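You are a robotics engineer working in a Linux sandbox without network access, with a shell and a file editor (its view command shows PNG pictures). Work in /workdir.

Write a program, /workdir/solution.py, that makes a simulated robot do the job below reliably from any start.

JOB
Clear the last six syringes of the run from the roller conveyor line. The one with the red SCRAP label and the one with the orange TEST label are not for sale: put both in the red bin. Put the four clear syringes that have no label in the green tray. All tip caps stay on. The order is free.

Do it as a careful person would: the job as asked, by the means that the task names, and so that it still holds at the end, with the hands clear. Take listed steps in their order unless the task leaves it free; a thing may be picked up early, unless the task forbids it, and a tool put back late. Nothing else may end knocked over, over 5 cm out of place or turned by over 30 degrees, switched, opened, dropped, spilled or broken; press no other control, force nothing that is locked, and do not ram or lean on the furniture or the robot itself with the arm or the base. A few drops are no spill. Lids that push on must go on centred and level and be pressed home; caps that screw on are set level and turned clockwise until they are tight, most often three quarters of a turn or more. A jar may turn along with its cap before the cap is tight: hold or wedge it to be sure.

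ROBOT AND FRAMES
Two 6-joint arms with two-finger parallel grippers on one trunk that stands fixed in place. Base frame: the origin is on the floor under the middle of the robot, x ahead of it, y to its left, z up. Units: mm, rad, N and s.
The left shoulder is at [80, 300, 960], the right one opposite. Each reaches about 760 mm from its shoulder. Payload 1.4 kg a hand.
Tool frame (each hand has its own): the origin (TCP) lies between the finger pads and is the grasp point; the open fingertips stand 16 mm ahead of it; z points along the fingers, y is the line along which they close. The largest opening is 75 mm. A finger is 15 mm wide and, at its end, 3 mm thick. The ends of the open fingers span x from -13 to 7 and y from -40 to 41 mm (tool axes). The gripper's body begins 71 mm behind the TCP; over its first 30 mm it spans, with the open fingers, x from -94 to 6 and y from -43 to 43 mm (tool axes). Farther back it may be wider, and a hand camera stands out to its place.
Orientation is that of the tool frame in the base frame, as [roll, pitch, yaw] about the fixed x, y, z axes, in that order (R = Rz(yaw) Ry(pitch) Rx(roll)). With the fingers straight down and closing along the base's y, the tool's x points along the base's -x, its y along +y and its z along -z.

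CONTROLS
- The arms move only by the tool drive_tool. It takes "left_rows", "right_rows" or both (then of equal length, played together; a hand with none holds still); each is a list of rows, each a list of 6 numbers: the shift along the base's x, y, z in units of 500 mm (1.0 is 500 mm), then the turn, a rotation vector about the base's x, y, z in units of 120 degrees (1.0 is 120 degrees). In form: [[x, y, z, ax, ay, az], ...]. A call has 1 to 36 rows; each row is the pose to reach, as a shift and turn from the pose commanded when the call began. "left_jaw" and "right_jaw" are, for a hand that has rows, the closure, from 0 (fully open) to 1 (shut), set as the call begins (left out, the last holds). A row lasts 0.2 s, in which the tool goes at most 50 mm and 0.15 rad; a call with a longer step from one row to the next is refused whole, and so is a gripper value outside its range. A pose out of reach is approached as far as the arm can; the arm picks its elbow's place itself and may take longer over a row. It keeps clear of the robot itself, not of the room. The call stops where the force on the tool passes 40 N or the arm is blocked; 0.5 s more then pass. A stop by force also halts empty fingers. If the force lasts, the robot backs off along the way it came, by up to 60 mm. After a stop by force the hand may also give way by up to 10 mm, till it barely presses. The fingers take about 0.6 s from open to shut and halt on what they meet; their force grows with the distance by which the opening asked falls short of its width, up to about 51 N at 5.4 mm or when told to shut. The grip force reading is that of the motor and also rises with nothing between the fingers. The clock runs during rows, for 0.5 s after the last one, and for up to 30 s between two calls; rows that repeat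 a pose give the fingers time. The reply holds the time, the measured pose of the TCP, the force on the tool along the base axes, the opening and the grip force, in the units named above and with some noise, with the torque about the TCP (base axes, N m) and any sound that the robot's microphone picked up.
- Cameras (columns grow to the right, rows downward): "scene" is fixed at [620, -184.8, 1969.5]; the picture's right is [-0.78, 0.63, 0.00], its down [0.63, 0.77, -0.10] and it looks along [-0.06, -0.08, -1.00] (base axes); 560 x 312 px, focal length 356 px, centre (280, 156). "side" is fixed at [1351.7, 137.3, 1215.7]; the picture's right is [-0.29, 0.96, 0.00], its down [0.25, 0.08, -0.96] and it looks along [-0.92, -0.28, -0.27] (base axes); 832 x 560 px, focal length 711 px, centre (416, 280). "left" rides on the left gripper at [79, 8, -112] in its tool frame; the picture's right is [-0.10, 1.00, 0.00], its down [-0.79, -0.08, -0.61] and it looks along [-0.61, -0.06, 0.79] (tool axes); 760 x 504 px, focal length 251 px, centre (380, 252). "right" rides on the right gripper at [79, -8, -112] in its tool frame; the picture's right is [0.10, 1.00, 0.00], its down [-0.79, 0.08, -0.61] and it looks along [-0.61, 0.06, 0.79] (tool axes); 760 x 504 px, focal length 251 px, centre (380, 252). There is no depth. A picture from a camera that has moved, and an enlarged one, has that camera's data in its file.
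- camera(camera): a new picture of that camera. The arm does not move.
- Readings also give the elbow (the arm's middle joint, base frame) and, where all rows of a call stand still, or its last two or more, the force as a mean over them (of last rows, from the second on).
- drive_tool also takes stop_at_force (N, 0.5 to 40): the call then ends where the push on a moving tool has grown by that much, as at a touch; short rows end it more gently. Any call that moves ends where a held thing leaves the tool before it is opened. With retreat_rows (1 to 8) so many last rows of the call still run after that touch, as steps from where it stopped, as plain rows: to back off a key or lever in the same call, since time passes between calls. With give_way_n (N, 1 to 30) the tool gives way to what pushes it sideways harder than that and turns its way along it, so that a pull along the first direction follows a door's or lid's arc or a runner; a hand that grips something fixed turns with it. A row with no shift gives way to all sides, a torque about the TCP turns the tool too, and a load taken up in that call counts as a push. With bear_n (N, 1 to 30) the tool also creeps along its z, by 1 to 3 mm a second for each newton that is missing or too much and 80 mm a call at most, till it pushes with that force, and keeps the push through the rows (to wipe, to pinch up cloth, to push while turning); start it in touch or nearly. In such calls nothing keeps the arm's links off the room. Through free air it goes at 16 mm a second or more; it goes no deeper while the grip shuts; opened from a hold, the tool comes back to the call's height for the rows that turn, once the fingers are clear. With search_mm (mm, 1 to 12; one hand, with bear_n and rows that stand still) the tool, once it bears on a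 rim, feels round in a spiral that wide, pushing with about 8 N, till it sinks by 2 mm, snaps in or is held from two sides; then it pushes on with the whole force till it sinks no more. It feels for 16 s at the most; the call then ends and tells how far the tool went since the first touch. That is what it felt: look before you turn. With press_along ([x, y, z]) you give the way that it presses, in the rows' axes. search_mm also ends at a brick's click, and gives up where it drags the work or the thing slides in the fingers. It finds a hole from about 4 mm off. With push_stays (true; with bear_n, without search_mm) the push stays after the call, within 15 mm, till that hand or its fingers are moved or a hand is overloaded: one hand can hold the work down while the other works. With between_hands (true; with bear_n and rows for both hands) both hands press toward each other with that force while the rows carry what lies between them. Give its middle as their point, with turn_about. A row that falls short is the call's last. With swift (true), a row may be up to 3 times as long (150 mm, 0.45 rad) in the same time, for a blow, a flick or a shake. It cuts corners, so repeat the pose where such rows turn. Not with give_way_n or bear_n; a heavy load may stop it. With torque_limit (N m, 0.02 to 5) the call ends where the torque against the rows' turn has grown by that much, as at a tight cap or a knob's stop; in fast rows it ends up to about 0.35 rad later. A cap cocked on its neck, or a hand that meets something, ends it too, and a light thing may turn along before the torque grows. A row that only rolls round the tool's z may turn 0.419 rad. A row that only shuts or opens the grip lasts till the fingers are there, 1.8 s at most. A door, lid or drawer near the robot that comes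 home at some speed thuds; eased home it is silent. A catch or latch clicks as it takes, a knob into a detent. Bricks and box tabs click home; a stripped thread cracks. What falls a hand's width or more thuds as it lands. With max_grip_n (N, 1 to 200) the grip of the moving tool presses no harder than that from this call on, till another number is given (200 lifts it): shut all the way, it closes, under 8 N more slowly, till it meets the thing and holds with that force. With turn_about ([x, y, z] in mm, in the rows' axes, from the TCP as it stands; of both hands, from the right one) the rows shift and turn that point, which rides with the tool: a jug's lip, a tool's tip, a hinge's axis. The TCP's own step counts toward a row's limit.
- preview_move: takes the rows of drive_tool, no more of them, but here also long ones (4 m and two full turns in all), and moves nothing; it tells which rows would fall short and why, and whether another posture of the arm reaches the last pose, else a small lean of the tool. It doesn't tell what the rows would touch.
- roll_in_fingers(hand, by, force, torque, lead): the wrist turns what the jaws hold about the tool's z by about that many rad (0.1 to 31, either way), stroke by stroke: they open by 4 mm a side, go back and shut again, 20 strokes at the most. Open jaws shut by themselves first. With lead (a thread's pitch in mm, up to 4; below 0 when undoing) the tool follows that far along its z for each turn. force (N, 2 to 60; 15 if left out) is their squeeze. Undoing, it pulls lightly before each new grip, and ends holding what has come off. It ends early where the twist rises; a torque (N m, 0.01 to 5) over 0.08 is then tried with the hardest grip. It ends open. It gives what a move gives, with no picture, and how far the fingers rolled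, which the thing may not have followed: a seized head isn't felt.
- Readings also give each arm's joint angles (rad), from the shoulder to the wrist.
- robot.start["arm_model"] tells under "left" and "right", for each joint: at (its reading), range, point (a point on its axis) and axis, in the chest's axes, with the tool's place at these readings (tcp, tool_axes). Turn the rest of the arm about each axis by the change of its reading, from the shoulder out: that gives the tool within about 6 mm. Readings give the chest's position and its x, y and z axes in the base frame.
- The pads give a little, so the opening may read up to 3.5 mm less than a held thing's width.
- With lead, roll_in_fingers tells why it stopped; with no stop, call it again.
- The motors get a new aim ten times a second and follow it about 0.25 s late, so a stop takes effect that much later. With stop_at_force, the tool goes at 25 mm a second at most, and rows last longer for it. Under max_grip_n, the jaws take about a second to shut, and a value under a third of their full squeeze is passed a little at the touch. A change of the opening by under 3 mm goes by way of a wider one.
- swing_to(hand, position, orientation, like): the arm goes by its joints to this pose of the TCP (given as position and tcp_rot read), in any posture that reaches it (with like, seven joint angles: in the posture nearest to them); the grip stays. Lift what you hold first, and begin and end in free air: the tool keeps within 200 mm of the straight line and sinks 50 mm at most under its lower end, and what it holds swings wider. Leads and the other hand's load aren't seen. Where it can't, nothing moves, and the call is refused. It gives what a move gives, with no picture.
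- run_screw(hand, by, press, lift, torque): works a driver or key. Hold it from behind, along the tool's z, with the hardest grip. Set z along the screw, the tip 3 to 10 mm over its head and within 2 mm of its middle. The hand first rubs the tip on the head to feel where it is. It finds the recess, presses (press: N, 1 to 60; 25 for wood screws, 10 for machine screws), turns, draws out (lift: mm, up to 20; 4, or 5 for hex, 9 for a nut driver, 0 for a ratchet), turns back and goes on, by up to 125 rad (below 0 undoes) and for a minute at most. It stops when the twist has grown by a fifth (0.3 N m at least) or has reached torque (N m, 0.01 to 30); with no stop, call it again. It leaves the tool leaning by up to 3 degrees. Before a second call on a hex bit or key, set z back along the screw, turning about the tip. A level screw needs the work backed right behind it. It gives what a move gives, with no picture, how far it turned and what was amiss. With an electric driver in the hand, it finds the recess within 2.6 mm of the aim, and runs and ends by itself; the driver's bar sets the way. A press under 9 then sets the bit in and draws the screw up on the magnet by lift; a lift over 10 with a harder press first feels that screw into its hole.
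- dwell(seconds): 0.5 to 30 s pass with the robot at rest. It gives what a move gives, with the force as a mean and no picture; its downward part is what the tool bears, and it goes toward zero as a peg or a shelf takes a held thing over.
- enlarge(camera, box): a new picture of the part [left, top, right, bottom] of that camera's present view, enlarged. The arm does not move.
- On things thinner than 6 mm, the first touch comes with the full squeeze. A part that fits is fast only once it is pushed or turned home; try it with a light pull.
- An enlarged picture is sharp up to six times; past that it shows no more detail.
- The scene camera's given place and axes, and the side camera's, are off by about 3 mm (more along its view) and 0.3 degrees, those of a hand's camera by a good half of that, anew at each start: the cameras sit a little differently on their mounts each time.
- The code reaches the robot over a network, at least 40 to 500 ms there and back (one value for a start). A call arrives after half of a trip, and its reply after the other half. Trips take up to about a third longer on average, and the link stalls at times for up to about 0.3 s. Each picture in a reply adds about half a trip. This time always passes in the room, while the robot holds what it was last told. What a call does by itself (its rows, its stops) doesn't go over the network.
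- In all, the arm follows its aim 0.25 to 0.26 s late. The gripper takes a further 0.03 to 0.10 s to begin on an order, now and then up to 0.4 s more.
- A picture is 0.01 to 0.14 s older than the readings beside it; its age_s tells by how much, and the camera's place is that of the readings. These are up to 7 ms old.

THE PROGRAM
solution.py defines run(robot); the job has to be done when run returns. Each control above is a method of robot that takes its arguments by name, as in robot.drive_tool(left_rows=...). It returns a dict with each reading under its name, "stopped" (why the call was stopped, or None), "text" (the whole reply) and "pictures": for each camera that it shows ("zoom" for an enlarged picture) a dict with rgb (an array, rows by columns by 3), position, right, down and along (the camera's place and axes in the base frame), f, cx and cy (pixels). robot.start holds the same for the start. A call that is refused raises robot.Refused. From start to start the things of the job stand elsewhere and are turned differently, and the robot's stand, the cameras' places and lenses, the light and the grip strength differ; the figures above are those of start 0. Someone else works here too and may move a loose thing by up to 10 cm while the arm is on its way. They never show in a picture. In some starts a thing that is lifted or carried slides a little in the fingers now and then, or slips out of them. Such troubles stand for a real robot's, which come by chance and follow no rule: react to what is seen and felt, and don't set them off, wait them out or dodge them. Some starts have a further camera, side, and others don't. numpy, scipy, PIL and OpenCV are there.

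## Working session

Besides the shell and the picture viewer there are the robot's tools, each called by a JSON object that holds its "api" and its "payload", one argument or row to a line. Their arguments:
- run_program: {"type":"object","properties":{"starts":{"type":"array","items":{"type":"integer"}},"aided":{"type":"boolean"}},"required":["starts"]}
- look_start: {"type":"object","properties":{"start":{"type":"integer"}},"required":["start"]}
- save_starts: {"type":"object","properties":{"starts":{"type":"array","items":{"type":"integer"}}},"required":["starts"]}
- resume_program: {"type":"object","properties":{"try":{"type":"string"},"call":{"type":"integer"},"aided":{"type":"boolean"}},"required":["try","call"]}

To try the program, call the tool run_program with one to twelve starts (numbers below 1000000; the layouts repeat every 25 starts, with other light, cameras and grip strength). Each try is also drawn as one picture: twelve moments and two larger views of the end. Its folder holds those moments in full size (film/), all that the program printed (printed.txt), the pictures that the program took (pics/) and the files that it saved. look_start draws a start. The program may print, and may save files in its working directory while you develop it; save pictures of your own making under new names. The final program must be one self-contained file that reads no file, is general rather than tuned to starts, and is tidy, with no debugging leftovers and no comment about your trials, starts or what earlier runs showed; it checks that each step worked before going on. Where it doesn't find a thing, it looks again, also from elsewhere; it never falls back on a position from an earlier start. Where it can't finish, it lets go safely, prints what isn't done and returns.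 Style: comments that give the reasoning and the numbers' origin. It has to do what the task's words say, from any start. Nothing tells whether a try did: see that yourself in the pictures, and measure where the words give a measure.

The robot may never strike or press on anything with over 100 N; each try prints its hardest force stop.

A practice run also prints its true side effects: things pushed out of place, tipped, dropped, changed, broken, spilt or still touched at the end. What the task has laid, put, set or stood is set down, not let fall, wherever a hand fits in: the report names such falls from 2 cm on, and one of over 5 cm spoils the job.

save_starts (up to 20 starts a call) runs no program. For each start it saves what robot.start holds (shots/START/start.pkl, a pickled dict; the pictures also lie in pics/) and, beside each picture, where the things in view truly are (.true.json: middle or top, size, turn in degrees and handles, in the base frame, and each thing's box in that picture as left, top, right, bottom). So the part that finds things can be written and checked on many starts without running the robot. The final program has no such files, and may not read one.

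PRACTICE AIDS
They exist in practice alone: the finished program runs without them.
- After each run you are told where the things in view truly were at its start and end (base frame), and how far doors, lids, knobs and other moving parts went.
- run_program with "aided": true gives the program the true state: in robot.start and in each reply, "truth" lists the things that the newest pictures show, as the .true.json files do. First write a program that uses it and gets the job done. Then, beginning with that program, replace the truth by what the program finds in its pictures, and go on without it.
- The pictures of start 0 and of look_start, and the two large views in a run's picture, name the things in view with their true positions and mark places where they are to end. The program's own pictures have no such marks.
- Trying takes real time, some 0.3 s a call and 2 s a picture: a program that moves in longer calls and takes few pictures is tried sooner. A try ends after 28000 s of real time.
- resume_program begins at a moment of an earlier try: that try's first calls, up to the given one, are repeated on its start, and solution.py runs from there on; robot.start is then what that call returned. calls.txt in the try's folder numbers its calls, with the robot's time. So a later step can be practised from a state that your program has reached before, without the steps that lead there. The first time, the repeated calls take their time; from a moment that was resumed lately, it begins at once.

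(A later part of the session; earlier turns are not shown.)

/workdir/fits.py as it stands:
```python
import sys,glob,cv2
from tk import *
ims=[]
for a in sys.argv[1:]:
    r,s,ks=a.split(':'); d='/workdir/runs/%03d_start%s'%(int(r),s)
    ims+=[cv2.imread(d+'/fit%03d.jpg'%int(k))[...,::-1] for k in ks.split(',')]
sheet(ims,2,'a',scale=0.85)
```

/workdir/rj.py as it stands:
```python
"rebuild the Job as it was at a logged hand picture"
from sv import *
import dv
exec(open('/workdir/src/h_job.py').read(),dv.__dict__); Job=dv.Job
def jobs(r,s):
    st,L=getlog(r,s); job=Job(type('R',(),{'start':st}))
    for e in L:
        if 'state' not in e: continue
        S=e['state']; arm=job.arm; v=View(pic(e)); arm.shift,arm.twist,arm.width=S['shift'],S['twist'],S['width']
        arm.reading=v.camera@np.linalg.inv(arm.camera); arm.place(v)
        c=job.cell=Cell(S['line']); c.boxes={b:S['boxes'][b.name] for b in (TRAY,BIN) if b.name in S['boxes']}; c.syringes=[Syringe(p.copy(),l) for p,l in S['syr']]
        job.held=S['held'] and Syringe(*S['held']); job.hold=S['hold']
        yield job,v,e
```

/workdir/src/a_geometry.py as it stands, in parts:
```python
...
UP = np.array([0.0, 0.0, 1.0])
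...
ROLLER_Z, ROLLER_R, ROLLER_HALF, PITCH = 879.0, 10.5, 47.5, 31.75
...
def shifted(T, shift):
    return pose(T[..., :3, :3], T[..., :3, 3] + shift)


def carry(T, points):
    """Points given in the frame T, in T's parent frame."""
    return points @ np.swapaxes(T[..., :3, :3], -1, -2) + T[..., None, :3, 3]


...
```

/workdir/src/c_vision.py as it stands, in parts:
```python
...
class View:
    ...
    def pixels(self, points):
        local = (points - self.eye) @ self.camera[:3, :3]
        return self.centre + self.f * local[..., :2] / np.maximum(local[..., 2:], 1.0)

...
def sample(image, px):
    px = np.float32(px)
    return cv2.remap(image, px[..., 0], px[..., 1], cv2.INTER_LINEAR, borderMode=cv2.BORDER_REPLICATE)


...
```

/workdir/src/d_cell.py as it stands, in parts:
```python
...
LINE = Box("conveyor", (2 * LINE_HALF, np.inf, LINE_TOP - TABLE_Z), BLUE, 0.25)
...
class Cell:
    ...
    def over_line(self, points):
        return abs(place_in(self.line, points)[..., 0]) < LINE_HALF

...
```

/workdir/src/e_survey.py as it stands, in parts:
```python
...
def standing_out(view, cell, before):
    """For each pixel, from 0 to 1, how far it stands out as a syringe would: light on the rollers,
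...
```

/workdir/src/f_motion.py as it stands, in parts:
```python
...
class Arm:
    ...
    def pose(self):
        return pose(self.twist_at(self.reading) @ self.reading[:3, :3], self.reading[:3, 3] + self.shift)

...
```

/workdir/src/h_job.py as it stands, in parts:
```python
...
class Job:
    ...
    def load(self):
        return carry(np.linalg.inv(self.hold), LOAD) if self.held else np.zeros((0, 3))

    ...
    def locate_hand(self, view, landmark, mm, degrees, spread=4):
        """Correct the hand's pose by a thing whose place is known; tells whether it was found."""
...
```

```bash
cd /workdir; grep -v -e ' fit - ' -e fit_from -e ' spot ' -e ' down ' runs/024_start20/notes.txt | cut -c1-120 | sed -n 1,95p
```

```text
  0.0  fit 0 find_mount 0.85 0.68 [ 0.1  1.3 -2.2] [0. 0. 0.]
  4.9 survey 6 [(624.0, -348.0, 88), (634.0, -180.0, 0)]
  4.9 chose 0 -38 yaw 0 roll 0 cost 3
  4.9 --- [ 455. -558.  890.] True 18.0
  4.9 chose 0 -38 yaw 0 roll 0 cost 3
 19.0  fit 1 sight* 0.90 0.61 [1.4 0.9 4.5] [-2.4 -1.   0.1]
 19.0  fit 2 search_syringe* 0.79 0.61 [0.1 0.3 0. ] [0. 0. 0.]
 19.0  fit 3 search_syringe* 0.60 0.20 [ 0.  -0.1 -0.9] [-2.2  0.   0.2]
 19.0  fit 4 search_syringe* 0.79 0.60 [ 0.1 12.   0. ] [0. 0. 0.]
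 19.0  fit 5 search_syringe* 0.57 0.19 [ 0.1 12.7 -0.7] [-2.6  0.   0.5]
 19.0  fit 6 search_syringe* 0.79 0.61 [  0.  -11.6   0. ] [0. 0. 0.]
 19.0  fit 7 search_syringe* 0.49 0.14 [ 1.5 13.  -2.3] [ 0.3 -0.  -5.8]
 19.0 grasp [-58. -37.  -0.] 5.0 91.0
 21.7  fit 8 sight* 0.90 0.59 [1.2 2.2 0.7] [-0.1 -0.   0.3]
 21.7  fit 9 sight_syringe* 0.76 0.21 [-0.1 -0.3  0. ] [0. 0. 0.]
 25.7 pressed [0.4 0.  0.3]
 28.2 shut 16.9 [ 1.2 -0.8  0. ]
 30.0 load 1.00 1.00 [-1.6 -0.2  0.6] [-0.  -2.3 -1.6]
 30.0 CALL moved red bin [-28.  20.   0.] 3
 30.0 release 5 [ 606.3 -152.5    4.5] [-11. -41.  -6.] 86.0
 37.9  fit 11 sight* 0.99 0.86 [ 27.  -13.1  -1.2] [ 0.1  0.7 -4.2]
 37.9 load 0.99 0.99 [ 0.7  0.1 -0.1] [ 0.  -0.2  0.1]
 37.9 release 6 [ 606.3 -152.5    4.5] [-11. -41.  -6.] 61.0
 41.4  fit 13 sight* 0.98 0.88 [ 0.6 -3.7 -0.1] [-0.7  0.  -0.4]
 41.4 load 0.95 0.95 [0.2 0.  0.1] [ 0.  -0.1  0.1]
 41.4 release 6 [ 606.3 -152.5    4.5] [-11. -42.  -6.] 60.0
 53.1 opened 24.9
 60.1 survey 6 [(624.0, -348.0, 88), (634.0, -180.0, 0)]
 60.1 chose 0 -38 yaw 0 roll 0 cost 5
 60.1 --- [ 518. -563.  890.] False 18.0
 60.1 chose 0 -38 yaw 0 roll 0 cost 5
 71.5  fit 15 sight* 0.90 0.58 [-0.4 -1.1  0.2] [ 0.1 -0.1 -0.3]
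 71.5  fit 16 search_syringe* 0.87 0.74 [0.  0.2 0. ] [0. 0. 0.]
 71.5  fit 17 search_syringe* 0.66 0.40 [ -0.3 -23.5   0.6] [-2.7  0.  -0.3]
 71.5 grasp [-61. -37.  -0.] 5.0 33.0
 74.2  fit 18 sight* 0.90 0.67 [0.2 0.  0.2] [-0.2  0.   0.1]
 74.2  fit 19 sight_syringe* 0.81 0.22 [-0.1  0.3  0. ] [0. 0. 0.]
 77.9 pressed [ 0.8 -1.2  0.7]
 80.7 shut 17.0 [ 0.2 -1.7  0.5]
 82.5 load 0.94 0.94 [ 0.   0.  -0.4] [ 0.  -0.8  0.2]
 82.5 CALL moved green tray [-48.  51.   0.] 1
 82.5 release 53 [ 620.8 -395.7   22.5] [100. -39.  30.] 10.0
 91.8  fit 21 sight* 0.60 0.17 [41.4 12.4  1.6] [ 7.4 -3.9 -2.4]
 91.8 load 0.99 0.99 [ 0.2 -0.   0.1] [ 0.  -0.1  0. ]
 91.8 release 44 [ 620.8 -395.7   22.5] [100. -39.  36.] 37.0
 95.6  fit 23 sight* 0.62 0.21 [ 6.3 10.4  3.4] [-4.3  1.1 -1.2]
 95.6 load 0.92 0.92 [-0.6 -0.1 -0.1] [-0.   0.4  0. ]
 95.6 release 43 [ 620.8 -395.7   22.5] [100. -39.  36.] 42.0
 99.0  fit 25 sight* 0.86 0.44 [ 1.7 25.5 -1.2] [-2.2  0.9  1.2]
 99.0 load 0.95 0.95 [-0.6 -0.1 -0.2] [-0.   0.2 -0. ]
 99.0 release 43 [ 620.8 -395.7   22.5] [100. -39.  36.] 42.0
102.5  fit 27 sight* 1.00 0.98 [ 2.2  1.7 -2.1] [-0.6  1.6  1.5]
102.5 load 0.97 0.97 [-0.1 -0.  -0. ] [-0.  0.  0.]
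102.5 release 44 [ 620.8 -395.7   22.5] [100. -39.  42.] 40.0
106.1 opened 24.9
112.4 survey 6 [(624.0, -348.0, 88), (634.0, -180.0, 0)]
112.4 chose -15 -22 yaw 0 roll 0 cost 1
112.4 --- [ 391. -561.  890.] False 18.0
112.4 chose -15 -22 yaw 0 roll 0 cost 1
123.6  fit 29 sight* 0.91 0.57 [-1.4 -1.9 -2.1] [-0.   0.2  0.2]
123.6  fit 30 search_syringe* 0.93 0.86 [-0.  -0.1  0. ] [0. 0. 0.]
123.6  fit 31 search_syringe* 0.50 0.31 [ -0.8 -11.1  -1.1] [-2.5  0.  -2.7]
123.6 grasp [-51. -23.  -0.] -14.0 99.0
126.5  fit 32 sight* 0.91 0.64 [-0.3 -0.7  0.2] [-0.  0.  0.]
126.5  fit 33 sight_syringe* 0.85 0.71 [-0.1  0.2  0. ] [0. 0. 0.]
130.2 pressed [ 0.4 -1.8  0.8]
132.7 shut 17.0 [-0.5 -2.5  0.3]
134.5 load 0.95 0.95 [-1.3 -0.  -0.2] [-0.  -0.6 -0. ]
134.5 release 18 [ 574.7 -346.6   13.6] [ 92. -24.  24.] 51.0
145.0  fit 35 sight* 0.67 0.00 [-46.5   0.4   0.8] [-0.4  1.6  1.2]
147.5  fit 36 sight* 0.65 0.23 [-15.5 -15.2  -3.5] [-8.6 -0.2 -0.6]
147.5 TROUBLE the green tray does not look as expected
149.2 release 4 [ 486.7 -563.    18.8] [-57. -24. -18.] 73.0
158.3 survey 5 [(624.0, -348.0, 88), (634.0, -180.0, 0)]
158.3 release 18 [ 574.7 -346.6   13.6] [ 92. -24.  24.] 51.0
172.5  fit 37 sight* 0.68 0.00 [-46.7   0.3   1. ] [-0.3  1.5  1.3]
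175.1  fit 38 sight* 0.68 0.00 [-42.6   0.4   4.1] [0.5 2.7 0.9]
175.1 TROUBLE the green tray does not look as expected
176.8 release 4 [ 486.7 -563.    18.8] [-57. -24. -18.] 73.0
185.7 survey 5 [(624.0, -348.0, 88), (634.0, -180.0, 0)]
185.7 release 18 [ 574.7 -346.6   13.6] [ 92. -24.  24.] 51.0
200.0  fit 39 sight* 0.69 0.00 [-46.9   0.3   1.2] [-0.2  1.5  1.2]
202.4  fit 40 sight* 0.68 0.00 [-42.9   0.4   4.3] [0.3 2.6 0.9]
202.4 TROUBLE the green tray does not look as expected
204.4 release 4 [ 486.7 -563.    18.8] [-57. -24. -18.] 73.0
213.3 survey 5 [(624.0, -348.0, 88), (634.0, -180.0, 0)]
213.3 release 3 [ 486.7 -563.    18.8] [-57. -24. -12.] 73.0
219.9  fit 41 sight* 0.94 0.48 [ 0.9 -1.9  2.3] [ 0.1 -0.1 -0.2]
227.2 opened 25.0
235.4 survey 6 [(624.0, -348.0, 88), (634.0, -180.0, 0)]
235.4 chose -15 -30 yaw 0 roll 0 cost 3
235.4 --- [ 487. -565.  890.] False 18.0
235.4 chose -15 -30 yaw 0 roll 0 cost 3
247.2  fit 42 sight* 0.95 0.68 [ 0.3  0.4 -1. ] [-0.   0.1  0.1]
247.2  fit 43 search_syringe* 0.99 1.00 [0.  3.3 0. ] [0. 0. 0.]
```

```bash
cd /workdir; grep -v -e ' fit - ' -e fit_from -e ' spot ' -e ' down ' runs/024_start18/notes.txt | cut -c1-120 | sed -n 1,150p
```

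```text
  0.0  fit 0 find_mount 0.86 0.70 [ 1.  -1.3 -2. ] [0. 0. 0.]
  4.9 survey 6 [(614.0, -357.0, 171), (632.0, -171.0, 0)]
  4.9 chose -15 -45 yaw 0 roll 0 cost 6
  4.9 --- [ 520. -554.  890.] False 18.0
  4.9 chose -15 -45 yaw 0 roll 0 cost 6
 16.4  fit 1 sight* 0.96 0.55 [ 8.3 -5.4 -4.9] [ 0.7 -0.5 -4.4]
 16.4  fit 2 search_syringe* 1.00 1.00 [0.  1.1 0. ] [0. 0. 0.]
 16.4  fit 3 search_syringe* 0.56 0.30 [16.3  1.6  0.7] [2.7 0.  5.4]
 16.4 grasp [-60. -45.  -0.] -8.0 23.0
 19.6  fit 4 sight* 0.85 0.51 [ 0.5 -1.2  0.7] [-0.2  0.1 -0.1]
 19.6  fit 5 sight_syringe* 0.81 0.16 [-0. -0.  0.] [0. 0. 0.]
 23.1 pressed [ 1.1 -0.4  1.3]
 25.8 shut 16.8 [-0.3 -1.1  0.7]
 27.4 load 0.98 0.98 [-0.   0.1 -0.3] [ 0.  -0.1  0.2]
 27.4 CALL moved green tray [  8. 100.   0.] -8
 27.4 release 40 [ 575.8 -500.5   22.5] [  4. -46.  -0.] 80.0
 31.5  fit 7 sight* 0.59 0.10 [22.2 18.9  1.7] [-6.5  0.3  3.2]
 33.9  fit 8 sight* 0.61 0.11 [ 9.6 25.5 -4.1] [-6.  -2.4  2.9]
 33.9 TROUBLE the green tray does not look as expected
 35.8 release 6 [ 520.5 -555.9   18.8] [-60. -46. -12.] 67.0
 39.5 survey 5 [(614.0, -357.0, 171), (632.0, -171.0, 0)]
 39.5 release 8 [ 617.1 -339.8    7.3] [ -5. -46.  -0.] 80.0
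 48.5  fit 9 sight* 0.95 0.78 [-1.7  6.1 -5.5] [2.  2.9 0.6]
 48.5 load 0.98 0.98 [-0.4 -0.  -0.3] [-0.  -0.  -0.1]
 48.5 release 8 [ 617.1 -339.8    7. ] [ -5. -46.  -0.] 72.0
 51.4  fit 11 sight* 1.00 1.00 [-0.4 -0.9 -0.2] [-0.1  0.1 -0.1]
 51.4 load 0.98 0.98 [-0.3 -0.  -0.2] [ 0.   0.  -0.1]
 51.4 release 8 [ 617.1 -339.8    6.9] [ -5. -46.  -0.] 72.0
 57.0 opened 25.3
 63.4 survey 6 [(614.0, -357.0, 171), (632.0, -171.0, 0)]
 63.4 chose 0 -38 yaw 0 roll 0 cost 3
 63.4 --- [ 457. -549.  890.] True 18.0
 63.4 chose 0 -38 yaw 0 roll 0 cost 3
 75.0  fit 13 sight* 0.93 0.60 [-1.2  1.9 -0. ] [ 0.3  0.6 -0.4]
 75.0  fit 14 search_syringe* 0.82 0.66 [-0.   0.5  0. ] [0. 0. 0.]
 75.0  fit 15 search_syringe* 0.53 0.29 [ 2.  -5.  -3.6] [-0.3 -0.   5.3]
 75.0 grasp [-58. -38.  -0.] 5.0 70.0
 77.6  fit 16 sight* 0.92 0.55 [-0.   0.4  0.2] [-0.1 -0.  -0. ]
 77.6  fit 17 sight_syringe* 0.76 0.24 [-0.  -0.1  0. ] [0. 0. 0.]
 80.9 pressed [-1.6 -2.1  0.6]
 83.2 shut 16.8 [-1.1 -3.  -0.1]
 84.9 load 0.97 0.97 [-0.9  0.1  0.2] [ 0.  -0.6  0.5]
 84.9 release 6 [ 631.5 -155.5    4.5] [-14. -39. -12.] 47.0
 92.3  fit 19 sight* 1.00 1.00 [ 3.1 -0.2 -6.2] [2.6 3.9 0.5]
 92.3 load 0.99 0.99 [ 0.5  0.  -0.1] [-0.  -0.3 -0. ]
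 92.3 release 8 [ 631.4 -148.     5.2] [-14. -39. -18.] 40.0
 95.3  fit 21 sight* 1.00 1.00 [-3.5 -1.3  1. ] [ 0.2  0.4 -0.3]
 95.3 load 0.99 0.99 [ 0.5 -0.   0.1] [-0.  -0.2  0.1]
 95.3 release 8 [ 631.4 -148.     5.7] [-14. -40. -18.] 43.0
106.3 opened 25.0
113.2 survey 6 [(614.0, -357.0, 171), (632.0, -171.0, 0)]
113.2 chose 0 -38 yaw 0 roll 0 cost 3
113.2 --- [ 393. -553.  890.] False 18.0
113.2 CALL moved syringe 1
113.2 chose 0 -38 yaw 0 roll 0 cost 3
123.1  fit 23 sight* 0.73 0.41 [ 0.6  2.4 -0.2] [ 0.2 -0.  -0. ]
123.1  fit 24 search_syringe* 0.23 0.28 [ -4.8 -20.8   0. ] [0. 0. 0.]
123.1  fit 25 search_syringe* 0.72 0.27 [11.7  3.2  1.2] [-0.7 -0.   0.2]
123.1  fit 26 search_syringe* 0.22 0.26 [-4.8 -8.8  0. ] [0. 0. 0.]
123.1  fit 27 search_syringe* 0.60 0.08 [ 12.5 -14.9  -1.6] [-1.8 -0.   1. ]
123.1  fit 28 search_syringe* 0.08 0.07 [-5.6 -0.5  0. ] [0. 0. 0.]
123.1  fit 29 search_syringe* 0.66 0.09 [11.8 -0.4  0.2] [-0.2 -0.  -0.1]
123.1 chose -15 -38 yaw 0 roll 0 cost 3
124.8  fit 30 sight* 0.86 0.47 [0.6 0.8 0. ] [-0.1  0.   0.1]
124.8  fit 31 search_syringe* 0.62 0.28 [1.5 2.4 1.3] [-3.5 -0.  -0.8]
124.8  fit 32 search_syringe* 0.20 0.05 [-8.1  1.4  0. ] [0. 0. 0.]
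124.8  fit 33 search_syringe* 0.57 0.05 [  1.6 -13.8  -0.5] [-0.  -0.  -0.4]
124.8  fit 34 search_syringe* 0.57 0.21 [ 1.7  1.4 -1.3] [ 2.2  0.  -0.4]
124.8  fit 35 search_syringe* 0.70 0.41 [  2.2 -11.7  -4.5] [0.3 0.  0.8]
124.8  fit 36 search_syringe* 0.33 0.38 [ -8.1 -10.9   0. ] [0. 0. 0.]
124.8 grasp [-50. -34.  -0.] -20.0 117.0
127.6  fit 37 sight* 0.87 0.44 [-1.1 -0.9  0.3] [ 0.3  0.2 -0.4]
127.6  fit 38 sight_syringe* 0.58 0.47 [0.1 1.1 0.1] [1.6 0.  2.4]
132.8 pressed [ 2.4 -2.8  8.6]
135.6 shut 0.1 [15.6 -5.4  8.9]
135.6 TROUBLE the syringe is not between the fingers
136.6 CALL 97 stopped in row 1 (right hand): the force on the tool passed its limit at 40 N (the readings are from after
142.7 survey 6 [(614.0, -357.0, 171), (632.0, -170.0, 0)]
142.7 chose 0 -38 yaw 0 roll 0 cost 3
142.7 --- [ 393. -550.  890.] False 18.0
142.7 chose 0 -38 yaw 0 roll 0 cost 3
152.3  fit 39 sight* 0.91 0.46 [-0.  -1.3 -0.2] [-0.3 -0.2  0.1]
152.3  fit 40 search_syringe* 0.85 0.29 [ 0.  -5.7  0. ] [0. 0. 0.]
152.3  fit 41 search_syringe* 0.43 0.09 [ 0.2  0.1 -1.1] [-6.1 -0.  -2.7]
152.3  fit 42 search_syringe* 0.84 0.28 [-0.1  6.   0. ] [0. 0. 0.]
152.3  fit 43 search_syringe* 0.55 0.24 [  0.3 -23.8  -0.3] [-2.  -0.   0.8]
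152.3  fit 44 search_syringe* 0.82 0.27 [  0.1 -17.5   0. ] [0. 0. 0.]
152.3  fit 45 search_syringe* 0.55 0.29 [13.1 -6.4  1.8] [-1.8 -0.   1.2]
152.3 grasp [-53. -38.  -0.] 5.0 116.0
155.0  fit 46 sight* 0.92 0.52 [-0.3  0.2 -0.2] [ 0.1 -0.1  0. ]
155.0  fit 47 sight_syringe* 0.85 0.23 [-0.  -0.8  0. ] [0. 0. 0.]
158.5 pressed [ 0.5 -0.7  0.7]
160.9 shut 17.0 [ 1.2 -1.4  0.4]
162.6 load 0.99 0.99 [-2.5 -0.1  1.1] [-0.  -1.6 -0.8]
162.6 release 10 [ 611.7 -373.3    9.1] [ -1. -41.  -0.] 67.0
169.7  fit 49 sight* 0.98 0.82 [-1.5  2.6  2.8] [-0.5  0.3 -0.5]
169.7 load 0.93 0.93 [-0.1 -0.   0.1] [ 0.  -0.1  0.1]
169.7 release 10 [ 611.7 -373.3    9.2] [ -1. -41.  -0.] 67.0
172.6  fit 51 sight* 0.97 0.85 [-0.8 -2.8 -0.1] [-0.  -0.1 -0.2]
172.6 load 0.96 0.96 [-0.2 -0.   0.1] [-0.   0.3  0. ]
172.6 release 10 [ 611.7 -373.3    9.3] [ -1. -40.  -0.] 67.0
177.8 opened 24.9
184.0 survey 6 [(614.0, -357.0, 171), (632.0, -170.0, 0)]
184.0 chose 0 -38 yaw 0 roll 0 cost 3
184.0 --- [ 330. -552.  890.] False 18.0
184.0 chose 0 -38 yaw 0 roll 0 cost 3
193.6  fit 53 sight* 0.90 0.55 [0.9 1.4 0.6] [-0.   0.1 -0.1]
193.6  fit 54 search_syringe* 0.80 0.23 [-0.  -0.2  0. ] [0. 0. 0.]
193.6  fit 55 search_syringe* 0.56 0.21 [-0.5  3.3  0.6] [-4.  -0.   0.1]
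193.6  fit 56 search_syringe* 0.79 0.25 [-0.1 11.5  0. ] [0. 0. 0.]
193.6  fit 57 search_syringe* 0.64 0.41 [-0.7 -9.9  1.2] [-5.5 -0.  -1.1]
193.6  fit 58 search_syringe* 0.79 0.27 [  0.  -12.1   0. ] [0. 0. 0.]
193.6  fit 59 search_syringe* 0.38 0.18 [-0.4 -7.8  0.5] [ 1.3  0.  -5.5]
193.6 grasp [-47. -38.  -0.] 5.0 134.0
196.3  fit 60 sight* 0.89 0.47 [ 0.6  0.8 -0.5] [ 0.3 -0.1  0.2]
196.3  fit 61 sight_syringe* 0.80 0.22 [-0.  -0.4  0. ] [0. 0. 0.]
199.6 pressed [ 0.9 -1.6  0.7]
201.9 shut 16.8 [ 3.2 -2.7  0.4]
203.6 load 1.00 1.00 [-4.4 -0.2  1.7] [ 0.  -1.3 -1.2]
203.6 release 13 [ 606.4 -404.9   12.1] [  3. -40.   6.] 64.0
211.0  fit 63 sight* 1.00 1.00 [1.6 2.3 1.7] [-0.4 -0.1  0.2]
211.0 load 0.99 0.99 [-0.1 -0.   0. ] [-0.   0.   0.2]
211.0 release 13 [ 606.4 -404.9   12.2] [  3. -40.   6.] 63.0
213.7  fit 65 sight* 0.97 0.81 [-1.  -2.6 -1.4] [ 0.4 -0.1 -0.2]
213.7 load 1.00 1.00 [-0.3  0.   0.2] [-0.   0.3 -0. ]
213.7 release 13 [ 606.4 -404.9   12.4] [  3. -40.   6.] 63.0
218.4 opened 25.1
224.8 survey 6 [(615.0, -353.0, 171), (632.0, -170.0, 0)]
224.8 chose 0 -38 yaw 0 roll 0 cost 3
224.8 --- [ 266. -554.  890.] False 18.0
224.8 chose 0 -38 yaw 0 roll 0 cost 3
234.4  fit 67 sight* 0.92 0.35 [0.5 0.9 0.6] [-0.   0.1 -0.2]
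234.4  fit 68 search_syringe* 0.78 0.27 [-0.  1.  0.] [0. 0. 0.]
234.4  fit 69 search_syringe* 0.56 0.20 [-0.3  3.8 -0.2] [-4.6 -0.   0.3]
234.4  fit 70 search_syringe* 0.79 0.23 [-0.1 12.6  0. ] [0. 0. 0.]
234.4  fit 71 search_syringe* 0.63 0.16 [17.2  3.5  5.3] [0.2 0.  1.6]
234.4  fit 72 search_syringe* 0.64 0.11 [ 0.  -6.6  0. ] [0. 0. 0.]
234.4  fit 73 search_syringe* 0.54 0.20 [-0.4 -9.2  0.4] [-2.2 -0.   0.3]
234.4 grasp [-39. -38.  -0.] 5.0 132.0
237.2  fit 74 sight* 0.92 0.42 [-0.5 -0.  -0.2] [ 0.3 -0.1  0.1]
237.2  fit 75 sight_syringe* 0.80 0.23 [-0.1 -0.1  0. ] [0. 0. 0.]
240.6 pressed [-0.4 -1.1  0.3]
243.3 shut 17.0 [ 0.1 -2.7 -0.1]
245.0 load 0.99 0.99 [-0.3  0.  -0.2] [ 0.  -0.7  0.2]
245.0 CALL moved green tray [-28. -41.   0.] -4
245.0 release 38 [ 660.5 -268.7   19.8] [-16. -39. -18.] 32.0
252.8  fit 77 sight* 0.77 0.06 [-11.4 -27.9 -12.5] [-4.5  2.7  4.1]
255.1  fit 78 sight* 0.86 0.29 [-11.7 -34.    1.9] [0.9 7.4 3.1]
255.1 load 0.99 0.99 [-0.9 -0.  -0.4] [ 0.   0.2 -0.1]
255.1 release 47 [ 660.5 -268.7   22. ] [-15. -39. -36.] 33.0
```

```bash
cd /workdir; grep -v -e ' fit - ' -e fit_from -e ' spot ' -e ' down ' runs/024_start18/notes.txt | cut -c1-120 | sed -n 151,185p; python fits.py 24:18:25,35,38,78
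```

```text
258.9  fit 80 sight* 0.69 0.27 [-4.7 -4.9 -0.8] [-0.5 -1.9  0.5]
258.9 load 0.90 0.90 [-0.5 -0.1 -0.2] [ 0.   0.3 -0.1]
258.9 release 41 [ 660.5 -268.7   21.9] [-15. -39. -36.] 42.0
262.4  fit 82 sight* 0.82 0.51 [-5.1 -0.1  1.3] [ 0.1 -1.2 -0.2]
262.4 load 0.93 0.93 [-0.8 -0.1 -0.3] [-0.   0.3  0.1]
262.4 release 39 [ 660.5 -268.7   19.1] [-16. -38. -18.] 31.0
271.9 opened 25.0
279.1 survey 6 [(615.0, -353.0, 171), (632.0, -170.0, 0)]
279.1 chose 0 -38 yaw 0 roll 0 cost 3
279.1 --- [ 203. -550.  890.] True 18.0
279.1 chose 0 -38 yaw 0 roll 0 cost 3
289.9  fit 84 sight* 0.93 0.39 [1.8 1.1 0.3] [ 0.2 -0.   0. ]
289.9  fit 85 search_syringe* 0.76 0.22 [-0.   1.8  0. ] [0. 0. 0.]
289.9  fit 86 search_syringe* 0.54 0.19 [-0.1  3.  -1.1] [-0.1 -0.  -0.1]
289.9  fit 87 search_syringe* 0.76 0.25 [-0.1 13.7  0. ] [0. 0. 0.]
289.9  fit 88 search_syringe* 0.59 0.19 [-0.  12.5 -2. ] [-3.5 -0.   0.7]
289.9  fit 89 search_syringe* 0.86 0.67 [ 0.1 -7.3 -1.5] [ 2.1  0.  -0.1]
289.9  fit 90 search_syringe* 0.47 0.24 [-0.6 -9.5  0.2] [ 1.5  0.  -5.4]
289.9 grasp [-30. -38.   0.] 5.0 100.0
292.4  fit 91 sight* 0.89 0.43 [ 0.7 -0.4 -0.7] [ 0.2 -0.1  0.2]
292.4  fit 92 sight_syringe* 0.97 0.43 [-0.1 -3.6 -0. ] [0.9 0.  0.3]
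295.9 pressed [ 0.7 -1.6  1.4]
298.5 shut 17.1 [-0.6 -3.6  0.6]
300.2 load 1.00 1.00 [-0.9 -0.   0.1] [-0.  -0.5 -0.2]
300.2 CALL moved red bin [19. 28.  0.] -1
300.2 release 33 [ 645.1 -149.5   16.1] [-33. -39. -18.] 29.0
309.4  fit 94 sight* 0.89 0.21 [-15.9 -24.5  -0.8] [-2.8 -1.3  1.2]
309.4 load 0.94 0.94 [ 0.4 -0.  -0. ] [ 0.  0. -0.]
309.4 release 17 [ 645.1 -149.5    9.6] [-33. -39. -12.] 39.0
312.9  fit 96 sight* 0.94 0.73 [-1.5 -5.6  1.1] [ 2.2 -0.4 -0.7]
312.9 load 0.99 0.99 [-0.1 -0.   0.2] [-0. -0.  0.]
312.9 release 13 [ 645.1 -149.5    4.5] [-27. -39.  -6.] 36.0
323.7 opened 25.0
330.7 survey 6 [(615.0, -352.0, 171), (632.0, -170.0, 0)]
```

View /workdir/view/a.png

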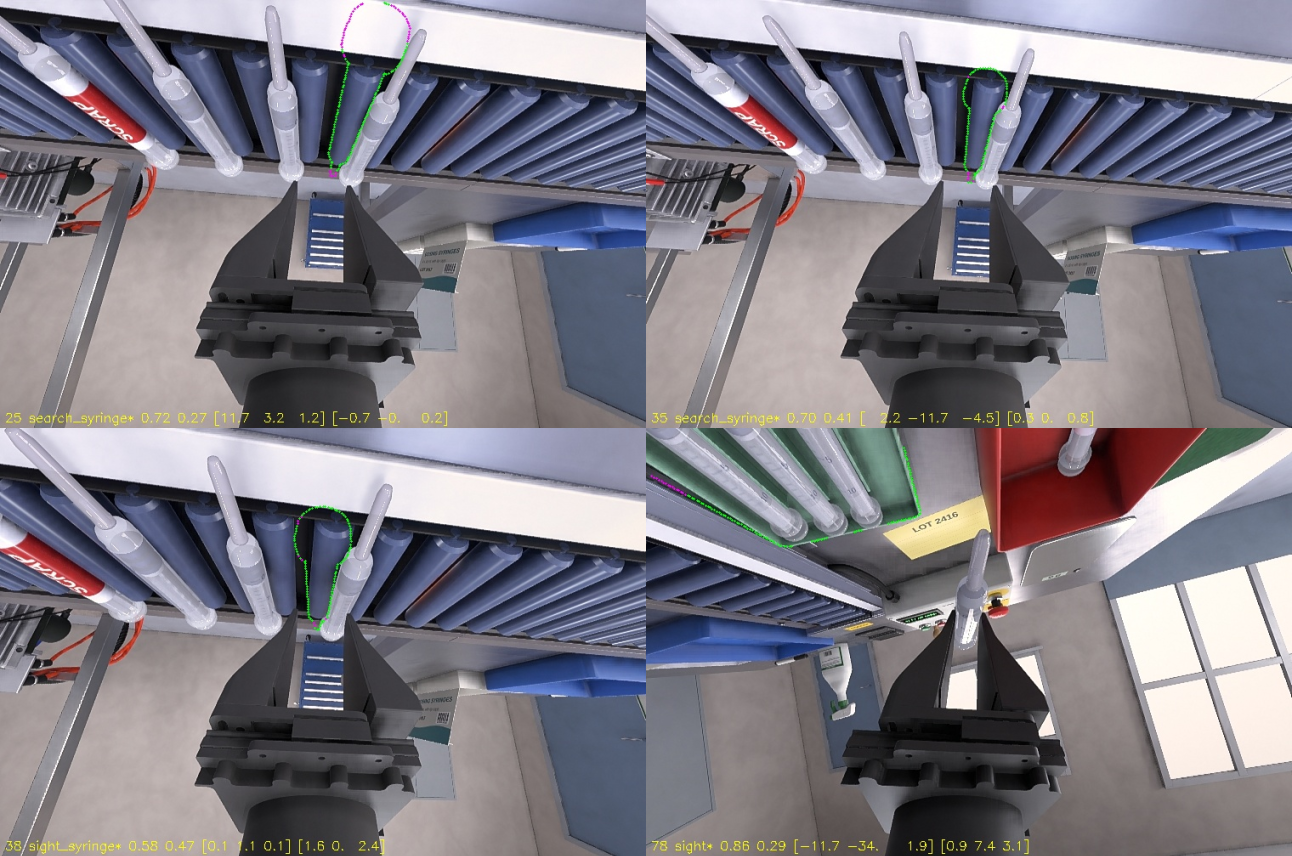

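```bash
cd /workdir; ls runs | sed 's/_start.*//' | uniq -c | tr '\n' ' '; echo; ls runs/02[0-4]*/log.pkl | wc -l; cat t_state.py t_conv.py | head -80
```

```text
      1 003       1 004       1 005       1 006       1 007       6 008       1 009       1 010       8 011       6 012       4 013       3 014       6 015       4 016      12 017       6 018       8 019      10 020      12 021      10 022       7 023       6 024 
35
from dv import *
np.set_printoptions(linewidth=200,suppress=True)
for a in sys.argv[1:]:
    r,s,t=a.split(':'); D=pickle.load(open('runs/%03d_start%s/log.pkl'%(int(r),s),'rb')); tt=0
    for e in D['log']:
        tt=e.get('time',tt)
        if 'state' in e and tt>=float(t):
            S=e['state']; T=S['boxes']['green tray']; print(a,tt)
            for P,l in S['syr']:
                L=np.linalg.inv(T)@P
                if abs(L[:2,3]).max()<100: print('  ',L[:3,3].round(1),np.degrees([heading_of(L),np.arcsin(L[2,0])]).round(1))
            break
from rj import *
R=[tuple(map(int,a.split(':'))) for a in sys.argv[1:]] or [(17,56),(17,58),(17,60),(17,66),(15,100),(15,54),(16,25),(17,61),(18,1),(15,51)]
rnd=np.random.default_rng(1); F=[]; _f=dv.fit_edges
def spy(*a,**k): F.append(_f(*a,**k)); return F[-1]
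dv.fit_edges=spy; rows=[]; t=time.time()
for r,s in R:
    for job,v,e in jobs(r,s):
        if job.held and job.cell.complete:
            b=job.cell.box_round(job.arm.pose[:3,3])
            if not b: continue
            arm=job.arm; T00=arm.pose; ok=job.locate_hand(v,b,7,3); f=F[-1]
            if not ok or f.support<.8 or f.weakest<.3 or f.doubt>2:
                print(s,e['state']['fit'],b.name,'z %.0f %.2f %.2f doubt %.1f'%(arm.pose[2,3],f.support,f.weakest,f.doubt),(arm.pose[:3,3]-T00[:3,3]).round(1))
            T0=arm.pose
            for i in range(2):
                arm.is_at(pose(turn(rnd.normal(size=3)*2.5*DEG)@T0[:3,:3],T0[:3,3]+6*rnd.normal(size=3))); arm.place(v)
                ok=job.locate_hand(v,b,7,3); T=np.linalg.inv(F[-1].move)@arm.pose if not ok else arm.pose
                rows.append((b is BIN,ok,np.linalg.norm(T[:3,3]-T0[:3,3]),np.linalg.norm(turn_of(T[:3,:3]@T0[:3,:3].T))/DEG,F[-1].support,F[-1].weakest,F[-1].doubt))
                if ok and rows[-1][2]>5: print('   OFF',s,e['state']['fit'],np.round(rows[-1],2))
rows=np.array(rows)
for isb in (0,1):
    x=rows[rows[:,0]==isb]; print('bin' if isb else 'tray',len(x),'accepted',x[:,1].mean().round(3),'err pct 50/90/98',np.percentile(x[x[:,1]>0,2],[50,90,98]).round(1),np.percentile(x[x[:,1]>0,3],[50,90,98]).round(1),'doubt',np.percentile(x[:,6],[50,90,98,100]).round(1))
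print(time.time()-t)
```

```bash
cd /workdir; cat > t_shift.py <<'E'
import glob,pickle,numpy as np
from scipy.spatial.transform import Rotation
rows=[]
for f in sorted(glob.glob('runs/01[4-9]*/log.pkl')+glob.glob('runs/02[0-3]*/log.pkl')):
    L=pickle.load(open(f,'rb'))['log']; S=[e['state'] for e in L if 'state' in e]
    if not S: continue
    sh=np.array([s['shift'] for s in S]); tw=np.array([np.degrees(Rotation.from_matrix(s['twist']).magnitude()) for s in S])
    rows.append((np.linalg.norm(sh,axis=1).max(),np.linalg.norm(sh[:,:2],axis=1).max(),tw.max(),f))
rows.sort(reverse=True)
print(len(rows))
for r in rows[:14]: print('%.1f %.1f %.1f %s'%r)
print(np.percentile([r[0] for r in rows],[10,50,90]),np.percentile([r[2] for r in rows],[10,50,90,100]))
E
python t_shift.py
cat runs/01[6-9]*/notes.txt runs/02[0-3]*/notes.txt | grep ' sight\* ' | sed 's/[][]/ /g' | awk '{d=sqrt($7*$7+$8*$8); if($5>=0.55) print int(d/2)*2}' | sort -n | uniq -c | tr '\n' ';'
```

```text
68
46.6 46.4 6.7 runs/018_start23/log.pkl
26.9 23.5 5.7 runs/023_start321/log.pkl
25.1 24.9 5.7 runs/021_start201/log.pkl
23.0 17.5 6.0 runs/018_start1/log.pkl
22.6 20.1 4.5 runs/021_start206/log.pkl
21.5 20.1 5.8 runs/019_start76/log.pkl
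21.0 17.9 5.1 runs/019_start85/log.pkl
20.5 15.9 5.3 runs/020_start10/log.pkl
20.2 18.5 4.0 runs/021_start223/log.pkl
18.5 14.6 5.6 runs/020_start1/log.pkl
18.1 14.6 5.0 runs/021_start210/log.pkl
18.1 15.6 5.9 runs/017_start60/log.pkl
17.9 13.9 4.5 runs/019_start81/log.pkl
17.8 15.2 4.5 runs/017_start58/log.pkl
[ 7.52431297 13.25839256 20.64008912] [2.10818106 3.93277311 5.61185979 6.71834377]
   1093 0;    386 2;    134 4;     87 6;     34 8;     17 10;     10 12;      2 14;      1 16;      1 32;      1 40;
```

```bash
cd /workdir; for f in runs/01[6-9]*/notes.txt runs/02[0-3]*/notes.txt; do grep ' sight\* ' $f | sed 's/[][]/ /g' | awk -v f=$f '{d=sqrt($7*$7+$8*$8); if($5>=0.55 && d>12) print f,$0}'; done | cut -c1-120; cat rj.py dv.py
```

```text
runs/017_start56/notes.txt  38.8  fit 7 sight* 0.75 0.08   8.5  9.9 -1.8   -0.7  0.2 -0.5 
runs/017_start57/notes.txt  30.5  fit 7 sight* 0.95 0.14   2.2 12.6 -0.7    1.7  2.3 -0.3 
runs/017_start66/notes.txt  16.5  fit 1 sight* 0.93 0.60  11.  -4.9  1.5   -1.4 -0.9 -0.9 
runs/017_start66/notes.txt 158.6  fit 37 sight* 0.75 0.36   -6.6 -13.1   0.5   6.8 1.5 0.  
runs/018_start1/notes.txt 277.8  fit 162 sight* 0.98 0.89   -2.6 -17.  -11.4   -1.1 -1.2  0.1 
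runs/018_start23/notes.txt 843.3  fit 772 sight* 0.96 0.45  41.6  4.2  2.8    0.  -1.2  8.1 
runs/018_start23/notes.txt 993.5  fit 966 sight* 0.92 0.18  -33.3   2.6  -1.9    0.5  0.5 -6.7 
runs/019_start72/notes.txt  17.1  fit 1 sight* 0.91 0.58   -2.8 -11.7   1.6   -1.3 -2.2 -2.5 
runs/020_start1/notes.txt 356.0  fit 71 sight* 0.91 0.74   -3.5 -11.9  -2.6    0.  -0.5  0.1 
runs/020_start10/notes.txt  17.8  fit 1 sight* 0.82 0.43   -5.5 -11.1   4.8   -0.6 -4.1 -0.2 
runs/020_start20/notes.txt 148.6  fit 151 sight* 0.88 0.50   -3.  -12.   -3.4    0.5 -0.7  1.2 
runs/021_start206/notes.txt  21.5  fit 1 sight* 0.90 0.46  -8.2 -9.1  6.3   -2.6 -1.5  1.2 
runs/021_start222/notes.txt  22.4  fit 1 sight* 0.89 0.49   -2.5 -12.1   2.7   -1.  -2.6 -2.5 
runs/021_start223/notes.txt  19.4  fit 1 sight* 0.95 0.56   1.3 13.5  6.1   -2.3 -2.5 -1.9 
runs/023_start321/notes.txt  39.2  fit 11 sight* 0.96 0.93   0.8 14.6  3.    -0.5  0.3 -1.  
"rebuild the Job as it was at a logged hand picture"
from sv import *
import dv
exec(open('/workdir/src/h_job.py').read(),dv.__dict__); Job=dv.Job
def jobs(r,s):
    st,L=getlog(r,s); job=Job(type('R',(),{'start':st}))
    for e in L:
        if 'state' not in e: continue
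        S=e['state']; arm=job.arm; v=View(pic(e)); arm.shift,arm.twist,arm.width=S['shift'],S['twist'],S['width']
        arm.reading=v.camera@np.linalg.inv(arm.camera); arm.place(v)
        c=job.cell=Cell(S['line']); c.boxes={b:S['boxes'][b.name] for b in (TRAY,BIN) if b.name in S['boxes']}; c.syringes=[Syringe(p.copy(),l) for p,l in S['syr']]
        job.held=S['held'] and Syringe(*S['held']); job.hold=S['hold']
        yield job,v,e
import glob,pickle,time,sys
exec(''.join(open(f).read() for f in sorted(glob.glob('/workdir/src/[a-g]_*.py'))))
from tk import sheet,save,lastrun,load
import truth as TR
def draw(view,edges,k=2,crop=None):
    im=cv2.resize(view.rgb,None,fx=k,fy=k,interpolation=cv2.INTER_CUBIC)
    if edges is not None:
        R=responses(view,edges,2)[:,1:4].max(1)
        for p,n,r,rd in zip((view.pixels(edges.points)+.5)*k-.5,edges.normals,R,edges.ridge):
            cv2.circle(im,tuple(np.int32(np.round(p))),1,((0,255,0) if not rd else (0,255,255)) if r>.25 else (255,0,255),-1)
    return im if crop is None else im[crop[1]*k:crop[3]*k,crop[0]*k:crop[2]*k]
def true_world(T):
    W={'syr':[]}
    ch=[t for t in T if t['name']=='roller chain'][0]; ax=-np.array(ch['axis']); ax=unit(ax); h=np.arctan2(ax[1],ax[0])+np.pi/2
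    for t in T:
        if t['name'].endswith('syringe'):
            hh=np.radians(t['yaw'])+np.pi/2; hh=hh if np.cos(hh-h)>0 else hh+np.pi
            W['syr'].append((level(*t['centre'],hh)@level(9.5,0,0,0),t['name']))
        if t['name']=='syringe tray': W['tray']=level(*t['centre'][:2],TABLE_Z,np.radians(t['yaw']+90))
        if t['name']=='reject bin': W['bin']=level(*t['centre'][:2],TABLE_Z,np.radians(t['yaw']+90))
    L=level(*ch['centre'][:2],ROLLER_Z,h)
    ys=np.array([place_in(L,S[:3,3])[1] for S,_ in W['syr']]); ph=np.angle(np.exp(2j*np.pi*ys/PITCH).sum())/2/np.pi*PITCH
    W['line']=L@level(0,ph+PITCH/2,0,0)
    for i,(S,n) in enumerate(W['syr']):
        l=place_in(W['line'],S[:3,3]); W['syr'][i]=(W['line']@level(l[0],(np.round(l[1]/PITCH-.5)+.5)*PITCH,VALLEY_Z-ROLLER_Z,0),n)
    return W
def note(*a): pass
```

```bash
cd /workdir; for f in runs/01[7-9]*/notes.txt runs/02[0-3]*/notes.txt; do grep -e ' sight\* ' -e ' release ' -e ' opened ' -e ' --- ' $f | sed 's/[][]/ /g' | awk -v f=$f '/release/{b=1} /opened|---/{b=0} /sight/{if(b) print $5,$6,sqrt($7*$7+$8*$8),f,$3}'; done > /tmp/box.txt; wc -l /tmp/box.txt; awk '{print int($1*20)/20}' /tmp/box.txt | sort -n | uniq -c | tr '\n' ';'; echo; awk '$1<0.75 || $2<0.25' /tmp/box.txt | sort -n | head -50
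```

```text
759 /tmp/box.txt
      9 0.05;      6 0.55;     13 0.6;      2 0.65;      3 0.7;      9 0.75;     10 0.8;     30 0.85;     79 0.9;    300 0.95;    298 1;
0.06 0.00 0.984886 runs/017_start60/notes.txt 31
0.06 0.00 1.39284 runs/017_start60/notes.txt 32
0.06 0.00 2.55539 runs/017_start60/notes.txt 30
0.07 0.00 1.04403 runs/017_start60/notes.txt 22
0.08 0.00 0 runs/017_start60/notes.txt 27
0.08 0.00 0.141421 runs/017_start60/notes.txt 25
0.08 0.00 0.141421 runs/017_start60/notes.txt 26
0.08 0.00 0.538516 runs/017_start60/notes.txt 20
0.08 0.00 1.04403 runs/017_start60/notes.txt 21
0.55 0.00 0.1 runs/017_start60/notes.txt 43
0.55 0.00 0.2 runs/017_start60/notes.txt 44
0.55 0.00 0.824621 runs/017_start60/notes.txt 42
0.57 0.00 0.3 runs/017_start60/notes.txt 49
0.57 0.00 0.509902 runs/017_start60/notes.txt 47
0.58 0.00 0.3 runs/017_start60/notes.txt 48
0.60 0.00 0.1 runs/017_start60/notes.txt 53
0.60 0.00 0.1 runs/017_start60/notes.txt 54
0.60 0.00 0.72111 runs/017_start60/notes.txt 52
0.60 0.03 0.1 runs/017_start66/notes.txt 41
0.60 0.03 7.60592 runs/017_start66/notes.txt 39
0.60 0.04 0.282843 runs/017_start66/notes.txt 40
0.62 0.02 6.40078 runs/017_start66/notes.txt 49
0.62 0.03 0.1 runs/017_start66/notes.txt 46
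0.62 0.03 0.223607 runs/017_start66/notes.txt 45
0.62 0.03 7.55381 runs/017_start66/notes.txt 44
0.63 0.03 0 runs/017_start66/notes.txt 51
0.63 0.03 0.141421 runs/017_start66/notes.txt 50
0.64 0.01 2.7 runs/020_start25/notes.txt 123
0.67 0.01 1.58114 runs/020_start25/notes.txt 166
0.67 0.01 2.97321 runs/020_start25/notes.txt 167
0.71 0.00 1.20416 runs/020_start25/notes.txt 122
0.71 0.04 8.49588 runs/020_start25/notes.txt 154
0.74 0.43 4.5 runs/017_start66/notes.txt 59
0.75 0.08 13.0484 runs/017_start56/notes.txt 7
0.76 0.01 3.41321 runs/020_start25/notes.txt 124
0.76 0.20 2.98329 runs/020_start11/notes.txt 37
0.77 0.19 1.61555 runs/019_start138/notes.txt 93
0.79 0.00 3.62353 runs/020_start25/notes.txt 168
0.80 0.00 2.57099 runs/020_start25/notes.txt 151
0.81 0.01 0.4 runs/017_start60/notes.txt 93
0.81 0.01 6.8469 runs/017_start60/notes.txt 92
0.82 0.01 0.141421 runs/017_start60/notes.txt 94
0.84 0.01 0.1 runs/017_start60/notes.txt 97
0.84 0.01 0.5 runs/017_start60/notes.txt 96
0.84 0.01 6.72681 runs/017_start60/notes.txt 95
0.88 0.02 0.1 runs/017_start58/notes.txt 36
0.88 0.02 0.2 runs/017_start58/notes.txt 35
0.89 0.01 0.905539 runs/017_start58/notes.txt 29
0.89 0.01 1.16619 runs/017_start58/notes.txt 34
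0.89 0.04 0.1 runs/017_start58/notes.txt 31
```

```bash
cd /workdir; cat > t_light.py <<'E'
from rj import *
import re
rows=[]
for f in sorted(glob.glob('runs/01[79]*/log.pkl')+glob.glob('runs/02[0-3]*/log.pkl')):
    r,s=map(int,re.findall(r'(\d+)_start(\d+)',f)[0]); n=0
    for job,v,e in jobs(r,s):
        c=job.cell
        if job.held or not c.complete or not c.syringes: continue
        p=job.arm.pose[:3,3]; y=min(c.syringes,key=lambda y:np.linalg.norm(y.pose[:2,3]-p[:2]))
        if not c.over_line(y.pose[:3,3]) or np.linalg.norm(y.pose[:2,3]-p[:2])>70 or p[2]-y.pose[2,3]<35 or p[2]-y.pose[2,3]>75: continue
        n+=1
        if n%2: continue
        if not job.locate_hand(v,LINE,7,3): continue
        im=standing_out(v,c,None); out=[]
        for k,dz in ((0,0),(.5,-5),(-.5,-5),(1,0),(-1,0)):
            T=shifted(y.pose,c.line[:3,1]*k*PITCH+dz*UP)
            pts=carry(T,np.outer(np.linspace(-55,25,20),[1,0,0])); 
            out.append(sample(im,v.pixels(pts)[None]).mean())
        rows.append((*out,r,s,e['state']['fit']))
rows=np.array(rows); print(len(rows))
np.set_printoptions(suppress=True,linewidth=150)
print(np.percentile(rows[:,:5],[0,2,10,50,90,98,100],axis=0).round(2))
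print(rows[np.argsort(rows[:,0])[:6]].round(2)); print(rows[np.argsort(-rows[:,1:5].max(1))[:8]].round(2))
E
time python t_light.py
```

```text
226
[[0.   0.   0.   0.   0.  ]
 [0.12 0.   0.   0.   0.  ]
 [0.9  0.   0.   0.   0.  ]
 [1.   0.   0.   0.   0.  ]
 [1.   0.   0.01 0.   0.02]
 [1.   0.01 0.11 0.04 0.1 ]
 [1.   0.14 0.19 0.19 0.53]]
[[  0.     0.     0.     0.     0.    20.    20.   137.  ]
 [  0.     0.     0.     0.     0.    20.    20.   186.  ]
 [  0.05   0.02   0.1    0.03   0.07  17.    65.    68.  ]
 [  0.06   0.14   0.09   0.15   0.08  17.    65.    82.  ]
 [  0.06   0.01   0.05   0.03   0.14  17.    65.    74.  ]
 [  0.19   0.14   0.13   0.19   0.11  17.    64.    61.  ]]
[[  0.55   0.     0.     0.     0.53  20.    13.   565.  ]
 [  0.91   0.     0.     0.02   0.5   20.    25.    25.  ]
 [  1.     0.     0.19   0.     0.    23.   323.    45.  ]
 [  0.19   0.14   0.13   0.19   0.11  17.    64.    61.  ]
 [  0.06   0.14   0.09   0.15   0.08  17.    65.    82.  ]
 [  0.06   0.01   0.05   0.03   0.14  17.    65.    74.  ]
 [  1.     0.     0.13   0.     0.    19.    73.    49.  ]
 [  0.96   0.     0.     0.03   0.12  20.     1.    54.  ]]
real	0m43.654s
user	1m8.068s
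sys	0m0.910s
```

```bash
cd /workdir; python fits.py 17:65:68 17:64:61 20:20:137 20:13:565
```

```text
(no output)
```

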